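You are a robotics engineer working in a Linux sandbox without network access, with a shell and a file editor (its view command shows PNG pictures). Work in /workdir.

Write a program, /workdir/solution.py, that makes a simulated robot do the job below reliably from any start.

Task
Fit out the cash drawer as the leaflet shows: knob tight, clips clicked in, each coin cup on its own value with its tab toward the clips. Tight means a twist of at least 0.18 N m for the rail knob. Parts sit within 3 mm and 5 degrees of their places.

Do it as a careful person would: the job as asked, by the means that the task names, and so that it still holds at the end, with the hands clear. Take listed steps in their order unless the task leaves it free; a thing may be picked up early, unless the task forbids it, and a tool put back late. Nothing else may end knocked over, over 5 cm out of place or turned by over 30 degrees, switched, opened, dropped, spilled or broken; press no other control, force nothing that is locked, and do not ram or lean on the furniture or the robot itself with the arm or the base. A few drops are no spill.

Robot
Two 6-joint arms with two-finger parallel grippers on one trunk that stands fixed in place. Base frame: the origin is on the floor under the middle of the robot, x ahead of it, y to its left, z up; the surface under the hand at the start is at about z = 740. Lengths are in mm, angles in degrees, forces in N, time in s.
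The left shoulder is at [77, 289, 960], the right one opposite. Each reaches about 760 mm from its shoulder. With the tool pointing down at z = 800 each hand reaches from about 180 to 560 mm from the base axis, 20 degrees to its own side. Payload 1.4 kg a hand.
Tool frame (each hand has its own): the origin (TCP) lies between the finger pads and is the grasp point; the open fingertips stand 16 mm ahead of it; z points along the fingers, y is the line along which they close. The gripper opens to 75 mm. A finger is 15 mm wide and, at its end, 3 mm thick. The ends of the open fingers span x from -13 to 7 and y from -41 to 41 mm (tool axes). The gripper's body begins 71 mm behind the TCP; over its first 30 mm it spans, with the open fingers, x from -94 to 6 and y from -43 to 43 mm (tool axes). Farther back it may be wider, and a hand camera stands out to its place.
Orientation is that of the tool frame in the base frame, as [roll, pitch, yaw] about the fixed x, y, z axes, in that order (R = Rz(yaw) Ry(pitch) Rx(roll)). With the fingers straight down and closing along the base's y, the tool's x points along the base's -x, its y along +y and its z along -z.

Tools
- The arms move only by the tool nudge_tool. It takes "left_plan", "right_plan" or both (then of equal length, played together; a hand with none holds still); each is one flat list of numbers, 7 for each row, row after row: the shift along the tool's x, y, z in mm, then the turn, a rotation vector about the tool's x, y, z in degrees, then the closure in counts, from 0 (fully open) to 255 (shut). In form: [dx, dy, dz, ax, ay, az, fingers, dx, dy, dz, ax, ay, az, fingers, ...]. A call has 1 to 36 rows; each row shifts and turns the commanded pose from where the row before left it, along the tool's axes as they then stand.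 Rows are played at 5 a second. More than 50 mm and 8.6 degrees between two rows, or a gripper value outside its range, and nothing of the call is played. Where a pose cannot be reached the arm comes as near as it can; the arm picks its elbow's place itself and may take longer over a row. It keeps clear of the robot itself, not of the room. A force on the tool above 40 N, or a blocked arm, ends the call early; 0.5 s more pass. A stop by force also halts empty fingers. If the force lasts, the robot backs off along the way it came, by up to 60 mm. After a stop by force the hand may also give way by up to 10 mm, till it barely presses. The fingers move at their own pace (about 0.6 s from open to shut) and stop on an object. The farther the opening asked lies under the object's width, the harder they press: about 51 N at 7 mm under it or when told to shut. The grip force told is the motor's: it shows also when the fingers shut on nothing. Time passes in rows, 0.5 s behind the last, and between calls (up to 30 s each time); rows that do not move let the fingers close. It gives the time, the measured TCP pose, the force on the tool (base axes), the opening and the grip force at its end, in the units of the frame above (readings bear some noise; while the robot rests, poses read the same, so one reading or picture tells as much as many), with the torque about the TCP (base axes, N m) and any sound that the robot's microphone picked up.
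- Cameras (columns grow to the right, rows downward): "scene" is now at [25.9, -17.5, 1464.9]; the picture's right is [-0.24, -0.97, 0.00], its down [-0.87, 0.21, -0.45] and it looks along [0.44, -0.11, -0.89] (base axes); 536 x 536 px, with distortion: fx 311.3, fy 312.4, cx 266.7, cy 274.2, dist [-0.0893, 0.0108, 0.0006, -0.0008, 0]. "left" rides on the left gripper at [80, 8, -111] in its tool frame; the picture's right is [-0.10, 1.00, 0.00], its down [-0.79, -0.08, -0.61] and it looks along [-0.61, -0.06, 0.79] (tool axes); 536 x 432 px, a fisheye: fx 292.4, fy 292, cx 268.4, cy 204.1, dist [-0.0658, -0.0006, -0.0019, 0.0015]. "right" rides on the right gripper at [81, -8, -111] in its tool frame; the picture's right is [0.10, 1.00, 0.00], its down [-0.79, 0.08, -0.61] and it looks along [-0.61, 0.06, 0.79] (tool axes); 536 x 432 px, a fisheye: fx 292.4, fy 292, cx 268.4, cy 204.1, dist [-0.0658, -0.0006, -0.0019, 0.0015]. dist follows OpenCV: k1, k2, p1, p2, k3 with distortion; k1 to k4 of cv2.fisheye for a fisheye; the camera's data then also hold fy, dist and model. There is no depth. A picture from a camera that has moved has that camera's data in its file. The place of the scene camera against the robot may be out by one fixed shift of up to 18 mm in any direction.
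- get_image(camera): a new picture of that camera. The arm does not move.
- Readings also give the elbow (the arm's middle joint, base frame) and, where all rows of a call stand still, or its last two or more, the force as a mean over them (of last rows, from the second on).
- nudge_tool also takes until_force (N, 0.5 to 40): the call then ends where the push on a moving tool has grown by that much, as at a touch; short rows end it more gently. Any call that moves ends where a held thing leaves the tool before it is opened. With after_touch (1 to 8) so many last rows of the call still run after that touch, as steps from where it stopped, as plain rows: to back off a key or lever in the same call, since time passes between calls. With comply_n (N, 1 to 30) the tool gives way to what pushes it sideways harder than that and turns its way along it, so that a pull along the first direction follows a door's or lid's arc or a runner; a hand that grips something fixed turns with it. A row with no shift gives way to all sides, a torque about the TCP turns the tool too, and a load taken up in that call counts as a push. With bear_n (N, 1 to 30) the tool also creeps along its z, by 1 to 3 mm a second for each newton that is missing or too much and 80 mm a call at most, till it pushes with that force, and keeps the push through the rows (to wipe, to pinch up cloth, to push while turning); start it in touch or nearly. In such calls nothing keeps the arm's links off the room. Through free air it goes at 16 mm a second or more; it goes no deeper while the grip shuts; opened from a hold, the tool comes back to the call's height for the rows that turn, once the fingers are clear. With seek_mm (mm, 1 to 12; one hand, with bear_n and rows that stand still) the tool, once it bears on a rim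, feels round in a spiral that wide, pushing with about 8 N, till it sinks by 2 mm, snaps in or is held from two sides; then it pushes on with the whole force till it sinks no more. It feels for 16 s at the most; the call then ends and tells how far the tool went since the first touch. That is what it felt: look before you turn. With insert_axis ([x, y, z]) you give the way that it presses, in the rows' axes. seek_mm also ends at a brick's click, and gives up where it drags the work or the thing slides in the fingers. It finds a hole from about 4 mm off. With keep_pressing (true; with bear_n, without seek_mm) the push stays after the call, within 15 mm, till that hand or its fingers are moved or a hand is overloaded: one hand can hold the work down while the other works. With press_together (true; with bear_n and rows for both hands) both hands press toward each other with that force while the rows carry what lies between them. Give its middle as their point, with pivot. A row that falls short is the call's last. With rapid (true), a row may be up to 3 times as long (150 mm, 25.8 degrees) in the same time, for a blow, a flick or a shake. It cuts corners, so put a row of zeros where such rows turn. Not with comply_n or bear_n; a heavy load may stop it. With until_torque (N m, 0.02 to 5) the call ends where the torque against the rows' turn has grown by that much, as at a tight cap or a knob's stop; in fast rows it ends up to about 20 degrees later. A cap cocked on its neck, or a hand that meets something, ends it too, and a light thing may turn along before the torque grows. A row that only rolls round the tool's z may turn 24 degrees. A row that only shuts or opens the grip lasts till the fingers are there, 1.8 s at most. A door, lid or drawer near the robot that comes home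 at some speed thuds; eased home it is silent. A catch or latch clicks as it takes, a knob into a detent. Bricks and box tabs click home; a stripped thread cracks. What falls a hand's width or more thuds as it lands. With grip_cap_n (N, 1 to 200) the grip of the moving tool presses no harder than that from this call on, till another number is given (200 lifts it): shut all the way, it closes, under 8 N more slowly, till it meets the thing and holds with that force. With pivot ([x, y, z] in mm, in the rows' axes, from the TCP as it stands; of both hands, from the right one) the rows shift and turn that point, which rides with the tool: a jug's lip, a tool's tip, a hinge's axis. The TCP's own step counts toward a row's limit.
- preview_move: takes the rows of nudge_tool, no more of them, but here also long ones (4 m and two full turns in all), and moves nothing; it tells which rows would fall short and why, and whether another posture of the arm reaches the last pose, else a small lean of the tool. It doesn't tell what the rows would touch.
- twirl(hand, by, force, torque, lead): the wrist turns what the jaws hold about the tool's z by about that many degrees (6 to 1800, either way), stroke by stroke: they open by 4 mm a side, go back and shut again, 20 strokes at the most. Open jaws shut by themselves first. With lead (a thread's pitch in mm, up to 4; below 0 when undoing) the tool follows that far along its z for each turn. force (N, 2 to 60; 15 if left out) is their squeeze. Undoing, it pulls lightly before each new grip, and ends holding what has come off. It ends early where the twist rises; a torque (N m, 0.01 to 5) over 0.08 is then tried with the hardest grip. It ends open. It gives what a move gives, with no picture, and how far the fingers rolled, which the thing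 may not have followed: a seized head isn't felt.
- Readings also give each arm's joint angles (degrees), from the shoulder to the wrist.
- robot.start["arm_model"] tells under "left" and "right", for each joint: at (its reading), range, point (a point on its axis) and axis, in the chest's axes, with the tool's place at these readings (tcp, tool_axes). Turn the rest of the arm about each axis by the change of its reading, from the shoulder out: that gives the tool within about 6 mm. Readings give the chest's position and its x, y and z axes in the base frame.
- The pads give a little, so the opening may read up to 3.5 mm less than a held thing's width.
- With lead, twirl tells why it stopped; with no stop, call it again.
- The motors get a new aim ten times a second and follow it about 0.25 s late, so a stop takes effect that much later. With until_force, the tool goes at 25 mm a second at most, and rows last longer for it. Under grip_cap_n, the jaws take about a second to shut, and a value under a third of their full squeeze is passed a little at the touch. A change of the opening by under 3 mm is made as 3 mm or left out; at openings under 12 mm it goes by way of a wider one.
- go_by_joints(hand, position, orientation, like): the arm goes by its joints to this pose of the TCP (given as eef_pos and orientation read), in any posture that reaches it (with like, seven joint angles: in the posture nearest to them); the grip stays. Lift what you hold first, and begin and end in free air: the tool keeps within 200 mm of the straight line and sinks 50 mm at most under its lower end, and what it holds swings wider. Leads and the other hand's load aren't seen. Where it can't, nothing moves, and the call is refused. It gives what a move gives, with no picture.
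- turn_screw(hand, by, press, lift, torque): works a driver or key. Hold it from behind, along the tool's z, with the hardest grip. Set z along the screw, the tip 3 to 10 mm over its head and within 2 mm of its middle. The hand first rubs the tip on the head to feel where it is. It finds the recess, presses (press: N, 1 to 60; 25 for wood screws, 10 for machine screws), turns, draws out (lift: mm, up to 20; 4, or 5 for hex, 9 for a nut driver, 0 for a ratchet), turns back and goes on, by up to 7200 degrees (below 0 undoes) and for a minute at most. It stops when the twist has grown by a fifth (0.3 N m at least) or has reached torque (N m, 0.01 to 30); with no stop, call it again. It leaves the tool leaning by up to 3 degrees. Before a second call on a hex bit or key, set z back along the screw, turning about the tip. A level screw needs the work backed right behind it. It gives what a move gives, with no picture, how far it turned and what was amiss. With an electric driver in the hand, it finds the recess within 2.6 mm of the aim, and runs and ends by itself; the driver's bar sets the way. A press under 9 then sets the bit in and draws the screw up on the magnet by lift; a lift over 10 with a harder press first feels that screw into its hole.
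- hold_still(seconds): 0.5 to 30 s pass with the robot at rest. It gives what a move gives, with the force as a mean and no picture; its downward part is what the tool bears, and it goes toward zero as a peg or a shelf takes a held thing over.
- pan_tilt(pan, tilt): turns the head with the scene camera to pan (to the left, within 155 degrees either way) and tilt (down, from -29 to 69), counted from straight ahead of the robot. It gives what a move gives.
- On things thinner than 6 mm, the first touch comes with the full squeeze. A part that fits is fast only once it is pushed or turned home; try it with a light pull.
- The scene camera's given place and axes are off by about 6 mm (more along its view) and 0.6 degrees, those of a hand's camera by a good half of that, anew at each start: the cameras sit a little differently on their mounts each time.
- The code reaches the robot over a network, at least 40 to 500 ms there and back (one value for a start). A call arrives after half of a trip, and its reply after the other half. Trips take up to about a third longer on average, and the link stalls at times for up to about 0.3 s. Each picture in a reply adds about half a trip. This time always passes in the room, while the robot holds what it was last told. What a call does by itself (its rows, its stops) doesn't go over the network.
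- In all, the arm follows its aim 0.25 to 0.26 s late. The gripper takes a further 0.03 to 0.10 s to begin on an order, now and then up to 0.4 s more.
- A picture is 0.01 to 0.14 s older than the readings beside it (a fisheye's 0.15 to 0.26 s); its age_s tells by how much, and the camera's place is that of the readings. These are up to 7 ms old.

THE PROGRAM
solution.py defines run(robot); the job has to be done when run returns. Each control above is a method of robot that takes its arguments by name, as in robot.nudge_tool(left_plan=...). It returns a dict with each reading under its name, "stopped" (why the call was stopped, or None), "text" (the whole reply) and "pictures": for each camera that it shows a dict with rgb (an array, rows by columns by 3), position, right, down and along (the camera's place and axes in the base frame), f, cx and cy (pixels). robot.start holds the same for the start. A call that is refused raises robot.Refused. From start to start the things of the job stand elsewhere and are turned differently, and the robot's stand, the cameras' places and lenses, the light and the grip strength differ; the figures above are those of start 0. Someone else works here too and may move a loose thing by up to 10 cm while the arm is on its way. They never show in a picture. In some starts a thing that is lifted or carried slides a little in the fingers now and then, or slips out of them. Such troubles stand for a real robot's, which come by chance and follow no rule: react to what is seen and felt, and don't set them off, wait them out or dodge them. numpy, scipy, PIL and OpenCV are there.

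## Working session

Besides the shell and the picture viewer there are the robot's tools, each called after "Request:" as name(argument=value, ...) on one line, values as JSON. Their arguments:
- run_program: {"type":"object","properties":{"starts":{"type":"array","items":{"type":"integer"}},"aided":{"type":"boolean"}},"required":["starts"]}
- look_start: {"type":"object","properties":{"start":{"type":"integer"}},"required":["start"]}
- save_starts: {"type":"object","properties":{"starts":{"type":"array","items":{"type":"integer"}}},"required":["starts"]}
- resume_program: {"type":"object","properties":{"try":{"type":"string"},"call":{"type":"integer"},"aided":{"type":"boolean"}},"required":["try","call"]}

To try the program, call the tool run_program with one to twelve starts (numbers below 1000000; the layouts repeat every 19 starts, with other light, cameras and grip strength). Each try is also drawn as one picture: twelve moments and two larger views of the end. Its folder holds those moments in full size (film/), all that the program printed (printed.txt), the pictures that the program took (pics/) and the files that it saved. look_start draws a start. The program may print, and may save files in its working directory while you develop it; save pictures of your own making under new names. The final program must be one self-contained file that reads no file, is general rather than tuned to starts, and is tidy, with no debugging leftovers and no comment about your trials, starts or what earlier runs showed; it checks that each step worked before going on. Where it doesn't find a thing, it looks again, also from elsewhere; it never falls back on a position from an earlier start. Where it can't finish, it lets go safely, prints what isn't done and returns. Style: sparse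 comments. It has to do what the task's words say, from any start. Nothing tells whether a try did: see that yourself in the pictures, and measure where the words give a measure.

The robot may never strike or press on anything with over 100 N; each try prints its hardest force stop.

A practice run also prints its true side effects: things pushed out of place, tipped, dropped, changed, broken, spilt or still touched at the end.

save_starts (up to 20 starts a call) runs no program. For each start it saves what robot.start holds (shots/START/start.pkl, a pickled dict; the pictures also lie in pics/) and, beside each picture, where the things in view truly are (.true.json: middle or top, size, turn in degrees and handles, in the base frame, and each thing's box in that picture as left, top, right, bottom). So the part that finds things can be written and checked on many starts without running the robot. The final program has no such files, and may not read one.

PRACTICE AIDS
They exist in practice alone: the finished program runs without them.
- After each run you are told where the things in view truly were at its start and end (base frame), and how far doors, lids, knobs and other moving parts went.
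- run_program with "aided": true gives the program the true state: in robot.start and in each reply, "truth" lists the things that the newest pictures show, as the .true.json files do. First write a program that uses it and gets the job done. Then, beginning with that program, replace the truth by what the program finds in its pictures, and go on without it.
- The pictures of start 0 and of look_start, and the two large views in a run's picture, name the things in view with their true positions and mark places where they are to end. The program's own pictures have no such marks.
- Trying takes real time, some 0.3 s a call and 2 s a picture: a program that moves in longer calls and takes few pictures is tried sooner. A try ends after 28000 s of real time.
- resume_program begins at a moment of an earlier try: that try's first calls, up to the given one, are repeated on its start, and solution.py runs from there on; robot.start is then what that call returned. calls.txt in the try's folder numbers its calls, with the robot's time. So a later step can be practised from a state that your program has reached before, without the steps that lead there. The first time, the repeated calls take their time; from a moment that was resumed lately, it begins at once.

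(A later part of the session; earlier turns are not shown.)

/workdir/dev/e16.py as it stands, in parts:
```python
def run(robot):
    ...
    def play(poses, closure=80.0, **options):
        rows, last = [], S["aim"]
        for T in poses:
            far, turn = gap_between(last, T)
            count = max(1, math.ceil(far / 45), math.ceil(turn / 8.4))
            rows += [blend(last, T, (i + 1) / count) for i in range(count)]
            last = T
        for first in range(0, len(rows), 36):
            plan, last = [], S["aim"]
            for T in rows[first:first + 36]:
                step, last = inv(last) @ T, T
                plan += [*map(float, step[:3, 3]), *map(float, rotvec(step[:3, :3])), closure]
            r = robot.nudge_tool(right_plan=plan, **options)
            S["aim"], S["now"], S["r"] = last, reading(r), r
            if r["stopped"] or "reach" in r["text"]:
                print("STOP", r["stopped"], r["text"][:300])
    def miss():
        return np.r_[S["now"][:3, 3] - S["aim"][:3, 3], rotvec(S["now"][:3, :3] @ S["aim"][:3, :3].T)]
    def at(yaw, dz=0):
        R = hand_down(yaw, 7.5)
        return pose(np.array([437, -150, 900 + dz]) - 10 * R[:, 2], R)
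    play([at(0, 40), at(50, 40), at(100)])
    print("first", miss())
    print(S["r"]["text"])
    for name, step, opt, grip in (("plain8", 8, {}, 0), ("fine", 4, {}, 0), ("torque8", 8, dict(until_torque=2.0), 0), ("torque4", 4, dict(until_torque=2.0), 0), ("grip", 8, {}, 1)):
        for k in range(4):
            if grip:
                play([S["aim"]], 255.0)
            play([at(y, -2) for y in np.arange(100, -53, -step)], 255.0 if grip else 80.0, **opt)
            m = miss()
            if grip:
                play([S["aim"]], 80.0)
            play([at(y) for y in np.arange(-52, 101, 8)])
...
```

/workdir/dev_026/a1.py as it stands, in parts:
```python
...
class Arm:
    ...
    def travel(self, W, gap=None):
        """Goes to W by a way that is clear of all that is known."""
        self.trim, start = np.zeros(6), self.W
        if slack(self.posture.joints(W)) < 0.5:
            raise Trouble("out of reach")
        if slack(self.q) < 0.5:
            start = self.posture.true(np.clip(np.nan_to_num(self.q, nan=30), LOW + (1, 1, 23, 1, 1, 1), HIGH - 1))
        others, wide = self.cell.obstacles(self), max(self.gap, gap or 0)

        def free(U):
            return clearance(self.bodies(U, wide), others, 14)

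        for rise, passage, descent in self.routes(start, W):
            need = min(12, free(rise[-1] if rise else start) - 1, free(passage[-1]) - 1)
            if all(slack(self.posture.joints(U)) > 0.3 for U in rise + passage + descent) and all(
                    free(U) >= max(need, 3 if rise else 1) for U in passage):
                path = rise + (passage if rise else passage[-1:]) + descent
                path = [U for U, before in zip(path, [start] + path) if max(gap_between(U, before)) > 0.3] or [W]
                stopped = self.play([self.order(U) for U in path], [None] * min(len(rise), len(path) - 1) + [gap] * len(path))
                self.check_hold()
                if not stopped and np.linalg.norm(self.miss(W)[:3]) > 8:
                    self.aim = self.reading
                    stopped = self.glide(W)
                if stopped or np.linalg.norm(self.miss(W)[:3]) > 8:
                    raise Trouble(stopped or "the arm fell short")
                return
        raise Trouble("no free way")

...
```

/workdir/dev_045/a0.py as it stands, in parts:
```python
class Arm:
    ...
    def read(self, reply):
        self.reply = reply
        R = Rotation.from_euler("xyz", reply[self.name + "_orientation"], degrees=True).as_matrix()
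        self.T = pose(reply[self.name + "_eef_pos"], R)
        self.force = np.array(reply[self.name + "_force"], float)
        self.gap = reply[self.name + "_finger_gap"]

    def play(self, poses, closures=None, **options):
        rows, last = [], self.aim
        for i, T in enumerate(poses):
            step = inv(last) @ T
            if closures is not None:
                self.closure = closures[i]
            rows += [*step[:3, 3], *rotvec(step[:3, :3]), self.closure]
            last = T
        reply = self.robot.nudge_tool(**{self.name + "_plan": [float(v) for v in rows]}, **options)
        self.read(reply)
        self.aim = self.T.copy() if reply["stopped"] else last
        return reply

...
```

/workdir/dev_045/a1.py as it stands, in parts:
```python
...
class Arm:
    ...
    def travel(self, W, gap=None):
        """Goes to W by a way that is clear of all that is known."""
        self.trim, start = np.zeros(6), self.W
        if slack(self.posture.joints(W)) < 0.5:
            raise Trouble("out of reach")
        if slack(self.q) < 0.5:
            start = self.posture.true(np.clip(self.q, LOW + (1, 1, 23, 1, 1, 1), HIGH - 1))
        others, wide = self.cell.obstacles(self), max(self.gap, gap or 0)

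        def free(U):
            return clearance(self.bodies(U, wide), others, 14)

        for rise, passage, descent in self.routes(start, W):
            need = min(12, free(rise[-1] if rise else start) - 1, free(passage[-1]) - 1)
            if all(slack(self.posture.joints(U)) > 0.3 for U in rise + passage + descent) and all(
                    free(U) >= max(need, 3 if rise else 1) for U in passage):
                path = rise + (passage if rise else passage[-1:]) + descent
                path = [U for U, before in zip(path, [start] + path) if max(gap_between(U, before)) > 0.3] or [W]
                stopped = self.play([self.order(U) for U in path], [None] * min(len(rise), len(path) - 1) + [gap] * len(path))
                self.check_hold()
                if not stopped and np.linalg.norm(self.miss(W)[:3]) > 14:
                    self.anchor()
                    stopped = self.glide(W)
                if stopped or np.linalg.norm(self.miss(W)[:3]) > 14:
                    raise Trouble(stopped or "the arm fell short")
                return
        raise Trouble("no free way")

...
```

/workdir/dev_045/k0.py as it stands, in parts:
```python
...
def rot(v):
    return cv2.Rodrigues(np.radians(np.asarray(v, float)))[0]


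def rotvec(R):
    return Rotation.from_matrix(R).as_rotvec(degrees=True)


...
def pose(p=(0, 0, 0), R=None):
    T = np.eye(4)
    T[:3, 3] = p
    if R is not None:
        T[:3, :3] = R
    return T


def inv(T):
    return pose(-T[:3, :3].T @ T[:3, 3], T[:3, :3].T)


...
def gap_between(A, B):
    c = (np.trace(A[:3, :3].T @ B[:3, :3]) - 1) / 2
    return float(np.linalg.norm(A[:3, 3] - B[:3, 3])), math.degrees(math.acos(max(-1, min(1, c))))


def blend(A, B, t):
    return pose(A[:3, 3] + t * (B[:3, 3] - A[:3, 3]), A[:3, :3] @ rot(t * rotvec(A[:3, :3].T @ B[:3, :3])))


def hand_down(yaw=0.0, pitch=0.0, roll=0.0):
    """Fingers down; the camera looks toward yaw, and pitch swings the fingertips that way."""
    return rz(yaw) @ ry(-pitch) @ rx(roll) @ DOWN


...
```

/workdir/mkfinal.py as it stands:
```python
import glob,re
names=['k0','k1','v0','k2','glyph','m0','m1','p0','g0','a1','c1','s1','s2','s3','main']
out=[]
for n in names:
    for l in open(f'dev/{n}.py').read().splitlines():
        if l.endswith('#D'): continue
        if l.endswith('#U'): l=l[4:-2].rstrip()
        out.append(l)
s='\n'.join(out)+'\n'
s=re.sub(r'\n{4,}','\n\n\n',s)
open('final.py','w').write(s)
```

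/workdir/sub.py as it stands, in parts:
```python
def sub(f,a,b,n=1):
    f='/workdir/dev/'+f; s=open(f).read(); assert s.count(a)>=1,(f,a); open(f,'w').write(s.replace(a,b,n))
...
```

```bash
cd /workdir && cp final.py solution.py && cat $(ls -d runs/* | tail -1)/printed.txt
```

```text
first [-0.03 -0.91 -1.41 -0.35  0.24 -0.26]
time_s: 3.8
left_eef_pos: [268.8, 55.1, 981.7]
left_orientation: [-180.0, 0.4, 179.7]
left_force: [-0.4, -0.4, 0.1]
left_torque: [-0.01, 0.04, 0.0]
left_finger_gap: 75.1
left_grasp_force: 0.1
left_joint angles: [44.2, 17.3, 0.0, 84.0, 78.3, 90.2, 43.9]
left_elbow: [130.9, 231.1, 1212.0]
right_eef_pos: [437.2, -152.2, 908.5]
right_orientation: [179.7, 7.2, -80.3]
right_force: [6.3, 2.0, 1.5]
right_torque: [-0.07, 0.04, -0.07]
right_finger_gap: 51.0
right_grasp_force: 0.1
right_joint angles: [24.5, 31.8, 0.0, 79.1, 67.5, 83.0, -75.1]
right_elbow: [205.0, -234.0, 1183.9]
right joints allow a turn about the tool's z of: [200.0, -40.0]
chest position: [0.0, -0.1, 960.1]
chest axes: [[1.0, 0.0, 0.0], [0.0, 1.0, 0.0], [0.0, 0.0, 1.0]]
head pan, tilt: [-23.7, 64.6]
plain8 0 [ 0.2   1.07 -0.61  0.25  0.33  0.29] [ 0.97 -0.61 -1.41 -0.38 -0.17 -0.31] 12.9
plain8 1 [-1.1   0.27 -0.61  0.22  0.05  0.41] [-0.03 -0.41 -1.51 -0.31  0.05 -0.39] 22.1
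plain8 2 [-1.8   0.47 -0.41  0.16  0.12  0.3 ] [ 0.57 -1.31 -0.51 -0.36 -0.26 -0.63] 31.4
plain8 3 [-0.3   0.07 -0.91  0.24  0.19  0.5 ] [ 0.87 -1.21 -0.31 -0.2  -0.03 -0.2 ] 40.6
fine 0 [-0.5  -0.23 -0.91  0.44  0.09  0.43] [-0.23 -1.31 -1.01 -0.1  -0.02 -0.4 ] 54.3
fine 1 [-1.   -1.13 -0.61  0.08  0.06 -0.  ] [-0.33 -2.81 -1.61 -0.38 -0.16 -0.91] 67.9
fine 2 [-2.   -1.13 -1.21  0.24  0.18 -0.2 ] [-0.63 -2.31 -0.61 -0.3  -0.05 -0.9 ] 81.5
fine 3 [-2.1  -1.43 -0.31  0.44  0.09 -0.37] [-1.23 -1.81 -0.91 -0.02  0.1  -1.09] 95.2
torque8 0 [-2.7  -1.63 -1.21  0.24  0.18 -0.6 ] [-1.43 -2.11  0.59 -0.2  -0.03 -1.1 ] 104.3
torque8 1 [-2.1  -0.53 -1.11  0.19  0.4  -0.53] [-1.93 -2.71 -1.01 -0.23  0.16 -1.07] 113.5
torque8 2 [-2.2  -1.63 -0.71  0.46  0.23 -0.39] [-2.03 -1.91 -0.71 -0.1  -0.02 -1.2 ] 122.8
torque8 3 [-3.6  -2.43  0.69  0.44  0.09 -0.27] [-1.63 -3.11 -1.21 -0.18 -0.13 -1.31] 132.0
torque4 0 [-5.4  -2.43 -0.81  0.48  0.37 -0.7 ] [-3.13 -4.21 -0.11 -0.1  -0.02 -1.3 ] 145.6
torque4 1 [-4.   -2.63 -0.01  0.18  0.26 -0.61] [-3.73 -4.51 -0.31 -0.2  -0.03 -1.6 ] 159.1
torque4 2 [-3.6  -1.83 -0.01  0.24  0.18 -1.1 ] [-2.83 -3.61 -1.01 -0.08 -0.11 -1.61] 172.7
torque4 3 [-5.1  -2.53 -0.31  0.38  0.16 -1.09] [-3.53 -4.11 -0.41 -0.07 -0.21 -1.73] 186.4
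grip 0 [-4.1  -1.93  0.39  0.44  0.09 -0.97] [-4.63 -3.71 -1.41 -0.1  -0.02 -1.9 ] 198.2
grip 1 [-3.4  -3.03 -0.81  0.38  0.16 -1.29] [-2.93 -4.61 -1.11 -0.08 -0.11 -2.11] 210.2
grip 2 [-4.5  -1.93 -0.81  0.3   0.1  -1.09] [-4.73 -3.41 -0.51 -0.27 -0.24 -2.03] 222.3
grip 3 [-5.4  -3.53  0.49  0.44  0.08 -1.27] [-4.13 -4.51 -0.21 -0.    0.   -1.9 ] 234.1
```

```bash
cd /workdir && cat > t53.py <<'E'
exec(open('dev/k0.py').read())
np.set_printoptions(precision=2, suppress=True, linewidth=200)
def at(yaw, dz=0):
    R = hand_down(yaw, 7.5)
    return pose(np.array([437, -150, 900 + dz]) - 10 * R[:, 2], R)
for dp,da in ((2,2),(1,2),(1,1),(3,3),(9,2)):
    S=dict(aim=at(100),true=at(100))
    def play(poses):
        rows,last=[],S['aim']
        for T in poses:
            far, turn = gap_between(last, T)
            count = max(1, math.ceil(far / 45), math.ceil(turn / 8.4))
            rows += [blend(last, T, (i + 1) / count) for i in range(count)]
            last = T
        last=S['aim']
        for T in rows:
            step,last=inv(last)@T,T
            S['true']=S['true']@pose(np.round(step[:3,3],dp),rot(np.round(rotvec(step[:3,:3]),da)))
        S['aim']=last
    print('digits',dp,da)
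    for name,step in (("plain8", 8), ("fine", 4), ("torque8", 8), ("torque4", 4), ("grip", 8)):
        for k in range(4):
            play([at(y, -2) for y in np.arange(100, -53, -step)]); play([at(y) for y in np.arange(-52, 101, 8)])
        print('  ',name,np.r_[S['true'][:3,3]-S['aim'][:3,3],rotvec(S['true'][:3,:3]@S['aim'][:3,:3].T)])
E
python t53.py
```

```text
digits 2 2
   plain8 [-0.27 -0.12  0.2  -0.   -0.    0.  ]
   fine [-0.72 -0.37  0.29  0.07  0.03 -0.75]
   torque8 [-1.   -0.49  0.49  0.07  0.03 -0.75]
   torque4 [-1.45 -0.72  0.59  0.13  0.06 -1.51]
   grip [-1.73 -0.84  0.79  0.13  0.06 -1.51]
digits 1 2
   plain8 [-1.3 -0.9 -0.  -0.  -0.   0. ]
   fine [-2.27 -1.63 -0.    0.07  0.03 -0.75]
   torque8 [-3.58 -2.51 -0.    0.07  0.03 -0.75]
   torque4 [-4.56 -3.24 -0.01  0.13  0.06 -1.51]
   grip [-5.88 -4.1  -0.01  0.13  0.06 -1.51]
digits 1 1
   plain8 [-1.26 -0.97 -0.   -0.    0.   -0.  ]
   fine [-2.37 -1.86 -0.03  0.63  0.32 -7.54]
   torque8 [-3.75 -2.65 -0.03  0.63  0.32 -7.54]
   torque4 [ -4.96  -3.4   -0.06   1.25   0.65 -15.08]
   grip [ -6.43  -4.    -0.06   1.25   0.65 -15.08]
digits 3 3
   plain8 [ 0.04  0.02 -0.04  0.   -0.   -0.  ]
   fine [ 0.05 -0.01 -0.01 -0.   -0.   -0.  ]
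   torque8 [ 0.1   0.01 -0.05 -0.    0.   -0.  ]
   torque4 [ 0.11 -0.01 -0.01 -0.    0.    0.  ]
   grip [ 0.15  0.01 -0.06 -0.    0.    0.  ]
digits 9 2
   plain8 [ 0.   -0.01 -0.   -0.   -0.    0.  ]
   fine [-0.   -0.03 -0.    0.07  0.03 -0.75]
   torque8 [-0.   -0.04 -0.    0.07  0.03 -0.75]
   torque4 [-0.01 -0.06 -0.01  0.13  0.06 -1.51]
   grip [-0.01 -0.07 -0.01  0.13  0.06 -1.51]
```

```bash
cd /workdir && python - <<'E'
from sub import *
sub('a1.py','''                step, last = inv(last) @ T, T
                plan += [*map(float, step[:3, 3]), *map(float, rotvec(step[:3, :3])), closure]
''','''                step = inv(last) @ T
                # The robot rounds each row; what is left over goes into the next one.
                shift, turn = step[:3, 3].round(1), rotvec(step[:3, :3]).round(2)
                plan, last = plan + [*shift.tolist(), *turn.tolist(), closure], last @ pose(shift, rot(turn))
''')
sub('a1.py','''                if not stopped and np.linalg.norm(self.miss(W)[:3]) > 14:
''','''                if not stopped and np.linalg.norm(self.miss(W)[:3]) > 8:
''')
sub('e16.py','''                step, last = inv(last) @ T, T
                plan += [*map(float, step[:3, 3]), *map(float, rotvec(step[:3, :3])), closure]
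''','''                step = inv(last) @ T
                shift, turn = step[:3, 3].round(1), rotvec(step[:3, :3]).round(2)
                plan, last = plan + [*shift.tolist(), *turn.tolist(), closure], last @ pose(shift, rot(turn))
''')
sub('e16.py','''    print(S["r"]["text"])
''','')
E
cat dev/k0.py dev/e16.py > solution.py && python -m py_compile solution.py
```

```text
(no output)
```

Request:
run_program(starts=[1], aided=true)

```text
start 1: the program ran to its end; ended at 235 s after 57 calls; force stops 0; side effects: none; picture: runs/048_start1/film.png
truly, at the start (base frame, mm): note divider middle [240.0, 75.0, 774.0], turned -90.0 degrees; note divider middle [240.0, 115.0, 774.0], turned -90.0 degrees; note divider middle [240.0, 155.0, 774.0], turned -90.0 degrees; clip rail middle [325.0, 260.0, 767.0], turned 0.0 degrees; coin cup middle [354.0, -466.0, 780.0], turned 178.0 degrees; coin cup middle [389.0, -586.0, 776.0], turned -13.0 degrees; coin cup middle [445.0, -480.0, 780.0], turned -90.0 degrees; coin cup middle [205.0, -375.0, 780.0], turned -90.0 degrees; coin cup middle [207.0, -587.0, 776.0], turned 71.0 degrees; coin cup middle [484.0, -379.0, 780.0], turned -53.0 degrees; coin cup middle [205.0, -480.0, 780.0], turned -90.0 degrees; coin cup middle [365.0, -375.0, 780.0], turned -90.0 degrees; rail knob middle [331.0, 44.0, 767.0], turned -157.0 degrees; note clip middle [425.0, 204.0, 787.0], turned -90.0 degrees; note clip middle [424.0, 160.0, 787.0], turned -90.0 degrees; note clip middle [425.0, 116.0, 787.0], turned -90.0 degrees
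truly, at the end (base frame, mm): note divider middle [240.0, 75.0, 774.0], turned -90.0 degrees; note divider middle [240.0, 115.0, 774.0], turned -90.0 degrees; note divider middle [240.0, 155.0, 774.0], turned -90.0 degrees; clip rail middle [325.0, 260.0, 767.0], turned 0.0 degrees; coin cup middle [354.0, -466.0, 780.0], turned 178.0 degrees; coin cup middle [389.0, -586.0, 776.0], turned -13.0 degrees; coin cup middle [445.0, -480.0, 780.0], turned -90.0 degrees; coin cup middle [205.0, -375.0, 780.0], turned -90.0 degrees; coin cup middle [207.0, -587.0, 776.0], turned 71.0 degrees; coin cup middle [484.0, -379.0, 780.0], turned -53.0 degrees; coin cup middle [205.0, -480.0, 780.0], turned -90.0 degrees; coin cup middle [365.0, -375.0, 780.0], turned -90.0 degrees; rail knob middle [331.0, 44.0, 767.0], turned -157.0 degrees; note clip middle [425.0, 204.0, 787.0], turned -90.0 degrees; note clip middle [424.0, 160.0, 787.0], turned -90.0 degrees; note clip middle [425.0, 116.0, 787.0], turned -90.0 degrees
first [-0.32 -0.39  0.25 -0.3  -0.05 -0.2 ]
plain8 0 [-0.87  1.11 -0.56  0.08  0.06  0.3 ] [ 1.36 -1.14 -1.11 -0.53  0.11 -0.27] 13.0
plain8 1 [-0.45  0.88 -0.63  0.1   0.2   0.19] [ 0.07 -0.97 -2.27 -0.31  0.05 -0.39] 22.3
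plain8 2 [ 0.09  1.02 -0.48  0.2  -0.1   0.23] [ 0.98 -1.08  0.17 -0.18 -0.13 -0.21] 31.7
plain8 3 [ 0.2  -0.08 -0.45  0.24  0.18  0.3 ] [ 1.96 -0.08 -0.7  -0.33  0.14 -0.37] 40.9
fine 0 [ 0.53  0.49 -0.8   0.3   0.1   0.31] [ 0.38 -0.41 -1.45 -0.43  0.13 -0.37] 54.6
fine 1 [0.05 0.47 0.95 0.16 0.12 0.3 ] [ 0.47 -1.26 -0.8  -0.28 -0.15 -0.21] 68.5
fine 2 [ 0.6   0.34 -1.69  0.44  0.09  0.33] [ 1.25 -0.89 -1.04 -0.39 -0.07 -0.3 ] 82.0
fine 3 [-1.21 -0.02 -0.55  0.08  0.06  0.2 ] [ 1.42  0.27 -1.19 -0.1  -0.02 -0.4 ] 95.6
torque8 0 [ 0.18  0.09 -0.61  0.08  0.06  0.4 ] [ 0.35 -0.53 -0.86 -0.18 -0.13 -0.31] 104.9
torque8 1 [-0.74  0.79 -0.98  0.16  0.12  0.3 ] [ 1.25 -0.44 -0.93 -0.02  0.1  -0.29] 114.2
torque8 2 [ 0.96 -0.22 -0.74  0.16  0.12  0.3 ] [ 1.45  0.15 -0.69 -0.05 -0.31 -0.44] 123.4
torque8 3 [-0.39  0.63 -0.1   0.3   0.11  0.41] [ 1.85 -0.56 -0.54 -0.3  -0.05 -0.6 ] 132.6
torque4 0 [ 0.    0.95 -1.35  0.38  0.17  0.51] [ 0.82 -1.69 -0.4  -0.31  0.05 -0.29] 146.2
torque4 1 [-0.01  0.36 -1.1   0.17  0.26  0.29] [ 0.75 -0.61 -1.15 -0.1  -0.02 -0.4 ] 159.9
torque4 2 [ 0.76  0.87 -0.75  0.16  0.12  0.4 ] [ 0.36 -0.04 -1.2  -0.29 -0.05 -0.3 ] 173.7
torque4 3 [-0.38  0.83 -0.89  0.14 -0.02  0.11] [ 0.55 -0.98  0.86 -0.3  -0.05 -0.2 ] 187.2
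grip 0 [0.6  0.85 0.24 0.3  0.11 0.11] [ 0.53 -0.4  -1.71 -0.16 -0.23 -0.52] 199.2
grip 1 [ 1.2  -0.74 -0.82  0.3   0.11  0.21] [ 1.74 -0.61 -1.67 -0.41  0.03 -0.29] 210.8
grip 2 [ 0.28  0.46 -1.59  0.38  0.17  0.21] [ 0.35  0.28  0.06 -0.3  -0.05 -0.2 ] 222.8
grip 3 [-0.12 -0.34 -0.06  0.3   0.11  0.31] [ 0.84 -1.13 -0.91 -0.18 -0.13 -0.41] 234.8
```

```bash
cd /workdir && cp final.py solution.py && cat $(ls -d runs/* | tail -1)/printed.txt
```

```text
first [-0.32 -0.39  0.25 -0.3  -0.05 -0.2 ]
plain8 0 [-0.87  1.11 -0.56  0.08  0.06  0.3 ] [ 1.36 -1.14 -1.11 -0.53  0.11 -0.27] 13.0
plain8 1 [-0.45  0.88 -0.63  0.1   0.2   0.19] [ 0.07 -0.97 -2.27 -0.31  0.05 -0.39] 22.3
plain8 2 [ 0.09  1.02 -0.48  0.2  -0.1   0.23] [ 0.98 -1.08  0.17 -0.18 -0.13 -0.21] 31.7
plain8 3 [ 0.2  -0.08 -0.45  0.24  0.18  0.3 ] [ 1.96 -0.08 -0.7  -0.33  0.14 -0.37] 40.9
fine 0 [ 0.53  0.49 -0.8   0.3   0.1   0.31] [ 0.38 -0.41 -1.45 -0.43  0.13 -0.37] 54.6
fine 1 [0.05 0.47 0.95 0.16 0.12 0.3 ] [ 0.47 -1.26 -0.8  -0.28 -0.15 -0.21] 68.5
fine 2 [ 0.6   0.34 -1.69  0.44  0.09  0.33] [ 1.25 -0.89 -1.04 -0.39 -0.07 -0.3 ] 82.0
fine 3 [-1.21 -0.02 -0.55  0.08  0.06  0.2 ] [ 1.42  0.27 -1.19 -0.1  -0.02 -0.4 ] 95.6
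torque8 0 [ 0.18  0.09 -0.61  0.08  0.06  0.4 ] [ 0.35 -0.53 -0.86 -0.18 -0.13 -0.31] 104.9
torque8 1 [-0.74  0.79 -0.98  0.16  0.12  0.3 ] [ 1.25 -0.44 -0.93 -0.02  0.1  -0.29] 114.2
torque8 2 [ 0.96 -0.22 -0.74  0.16  0.12  0.3 ] [ 1.45  0.15 -0.69 -0.05 -0.31 -0.44] 123.4
torque8 3 [-0.39  0.63 -0.1   0.3   0.11  0.41] [ 1.85 -0.56 -0.54 -0.3  -0.05 -0.6 ] 132.6
torque4 0 [ 0.    0.95 -1.35  0.38  0.17  0.51] [ 0.82 -1.69 -0.4  -0.31  0.05 -0.29] 146.2
torque4 1 [-0.01  0.36 -1.1   0.17  0.26  0.29] [ 0.75 -0.61 -1.15 -0.1  -0.02 -0.4 ] 159.9
torque4 2 [ 0.76  0.87 -0.75  0.16  0.12  0.4 ] [ 0.36 -0.04 -1.2  -0.29 -0.05 -0.3 ] 173.7
torque4 3 [-0.38  0.83 -0.89  0.14 -0.02  0.11] [ 0.55 -0.98  0.86 -0.3  -0.05 -0.2 ] 187.2
grip 0 [0.6  0.85 0.24 0.3  0.11 0.11] [ 0.53 -0.4  -1.71 -0.16 -0.23 -0.52] 199.2
grip 1 [ 1.2  -0.74 -0.82  0.3   0.11  0.21] [ 1.74 -0.61 -1.67 -0.41  0.03 -0.29] 210.8
grip 2 [ 0.28  0.46 -1.59  0.38  0.17  0.21] [ 0.35  0.28  0.06 -0.3  -0.05 -0.2 ] 222.8
grip 3 [-0.12 -0.34 -0.06  0.3   0.11  0.31] [ 0.84 -1.13 -0.91 -0.18 -0.13 -0.41] 234.8
```

```bash
cd /workdir && grep -n "nudge_tool\|\.aim is\|is .*\.aim" dev/{k0,k1,v0,k2,m0,m1,p0,g0,a1,c1,s1,s2,s3,main}.py; python mkfinal.py && diff final_045.py final.py; cp final.py solution.py && cp final.py final_049.py && rm -rf dev_049 && cp -r dev dev_049 && python -m py_compile solution.py
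```

```text
dev/a1.py:78:            reply = self.cell.call("nudge_tool", **{self.name + "_plan": plan}, **options)
1596,1597c1596,1599
<                 step, last = inv(last) @ T, T
<                 plan += [*map(float, step[:3, 3]), *map(float, rotvec(step[:3, :3])), closure]
---
>                 step = inv(last) @ T
>                 # The robot rounds each row; what is left over goes into the next one.
>                 shift, turn = step[:3, 3].round(1), rotvec(step[:3, :3]).round(2)
>                 plan, last = plan + [*shift.tolist(), *turn.tolist(), closure], last @ pose(shift, rot(turn))
1682c1684
<                 if not stopped and np.linalg.norm(self.miss(W)[:3]) > 14:
---
>                 if not stopped and np.linalg.norm(self.miss(W)[:3]) > 8:
```

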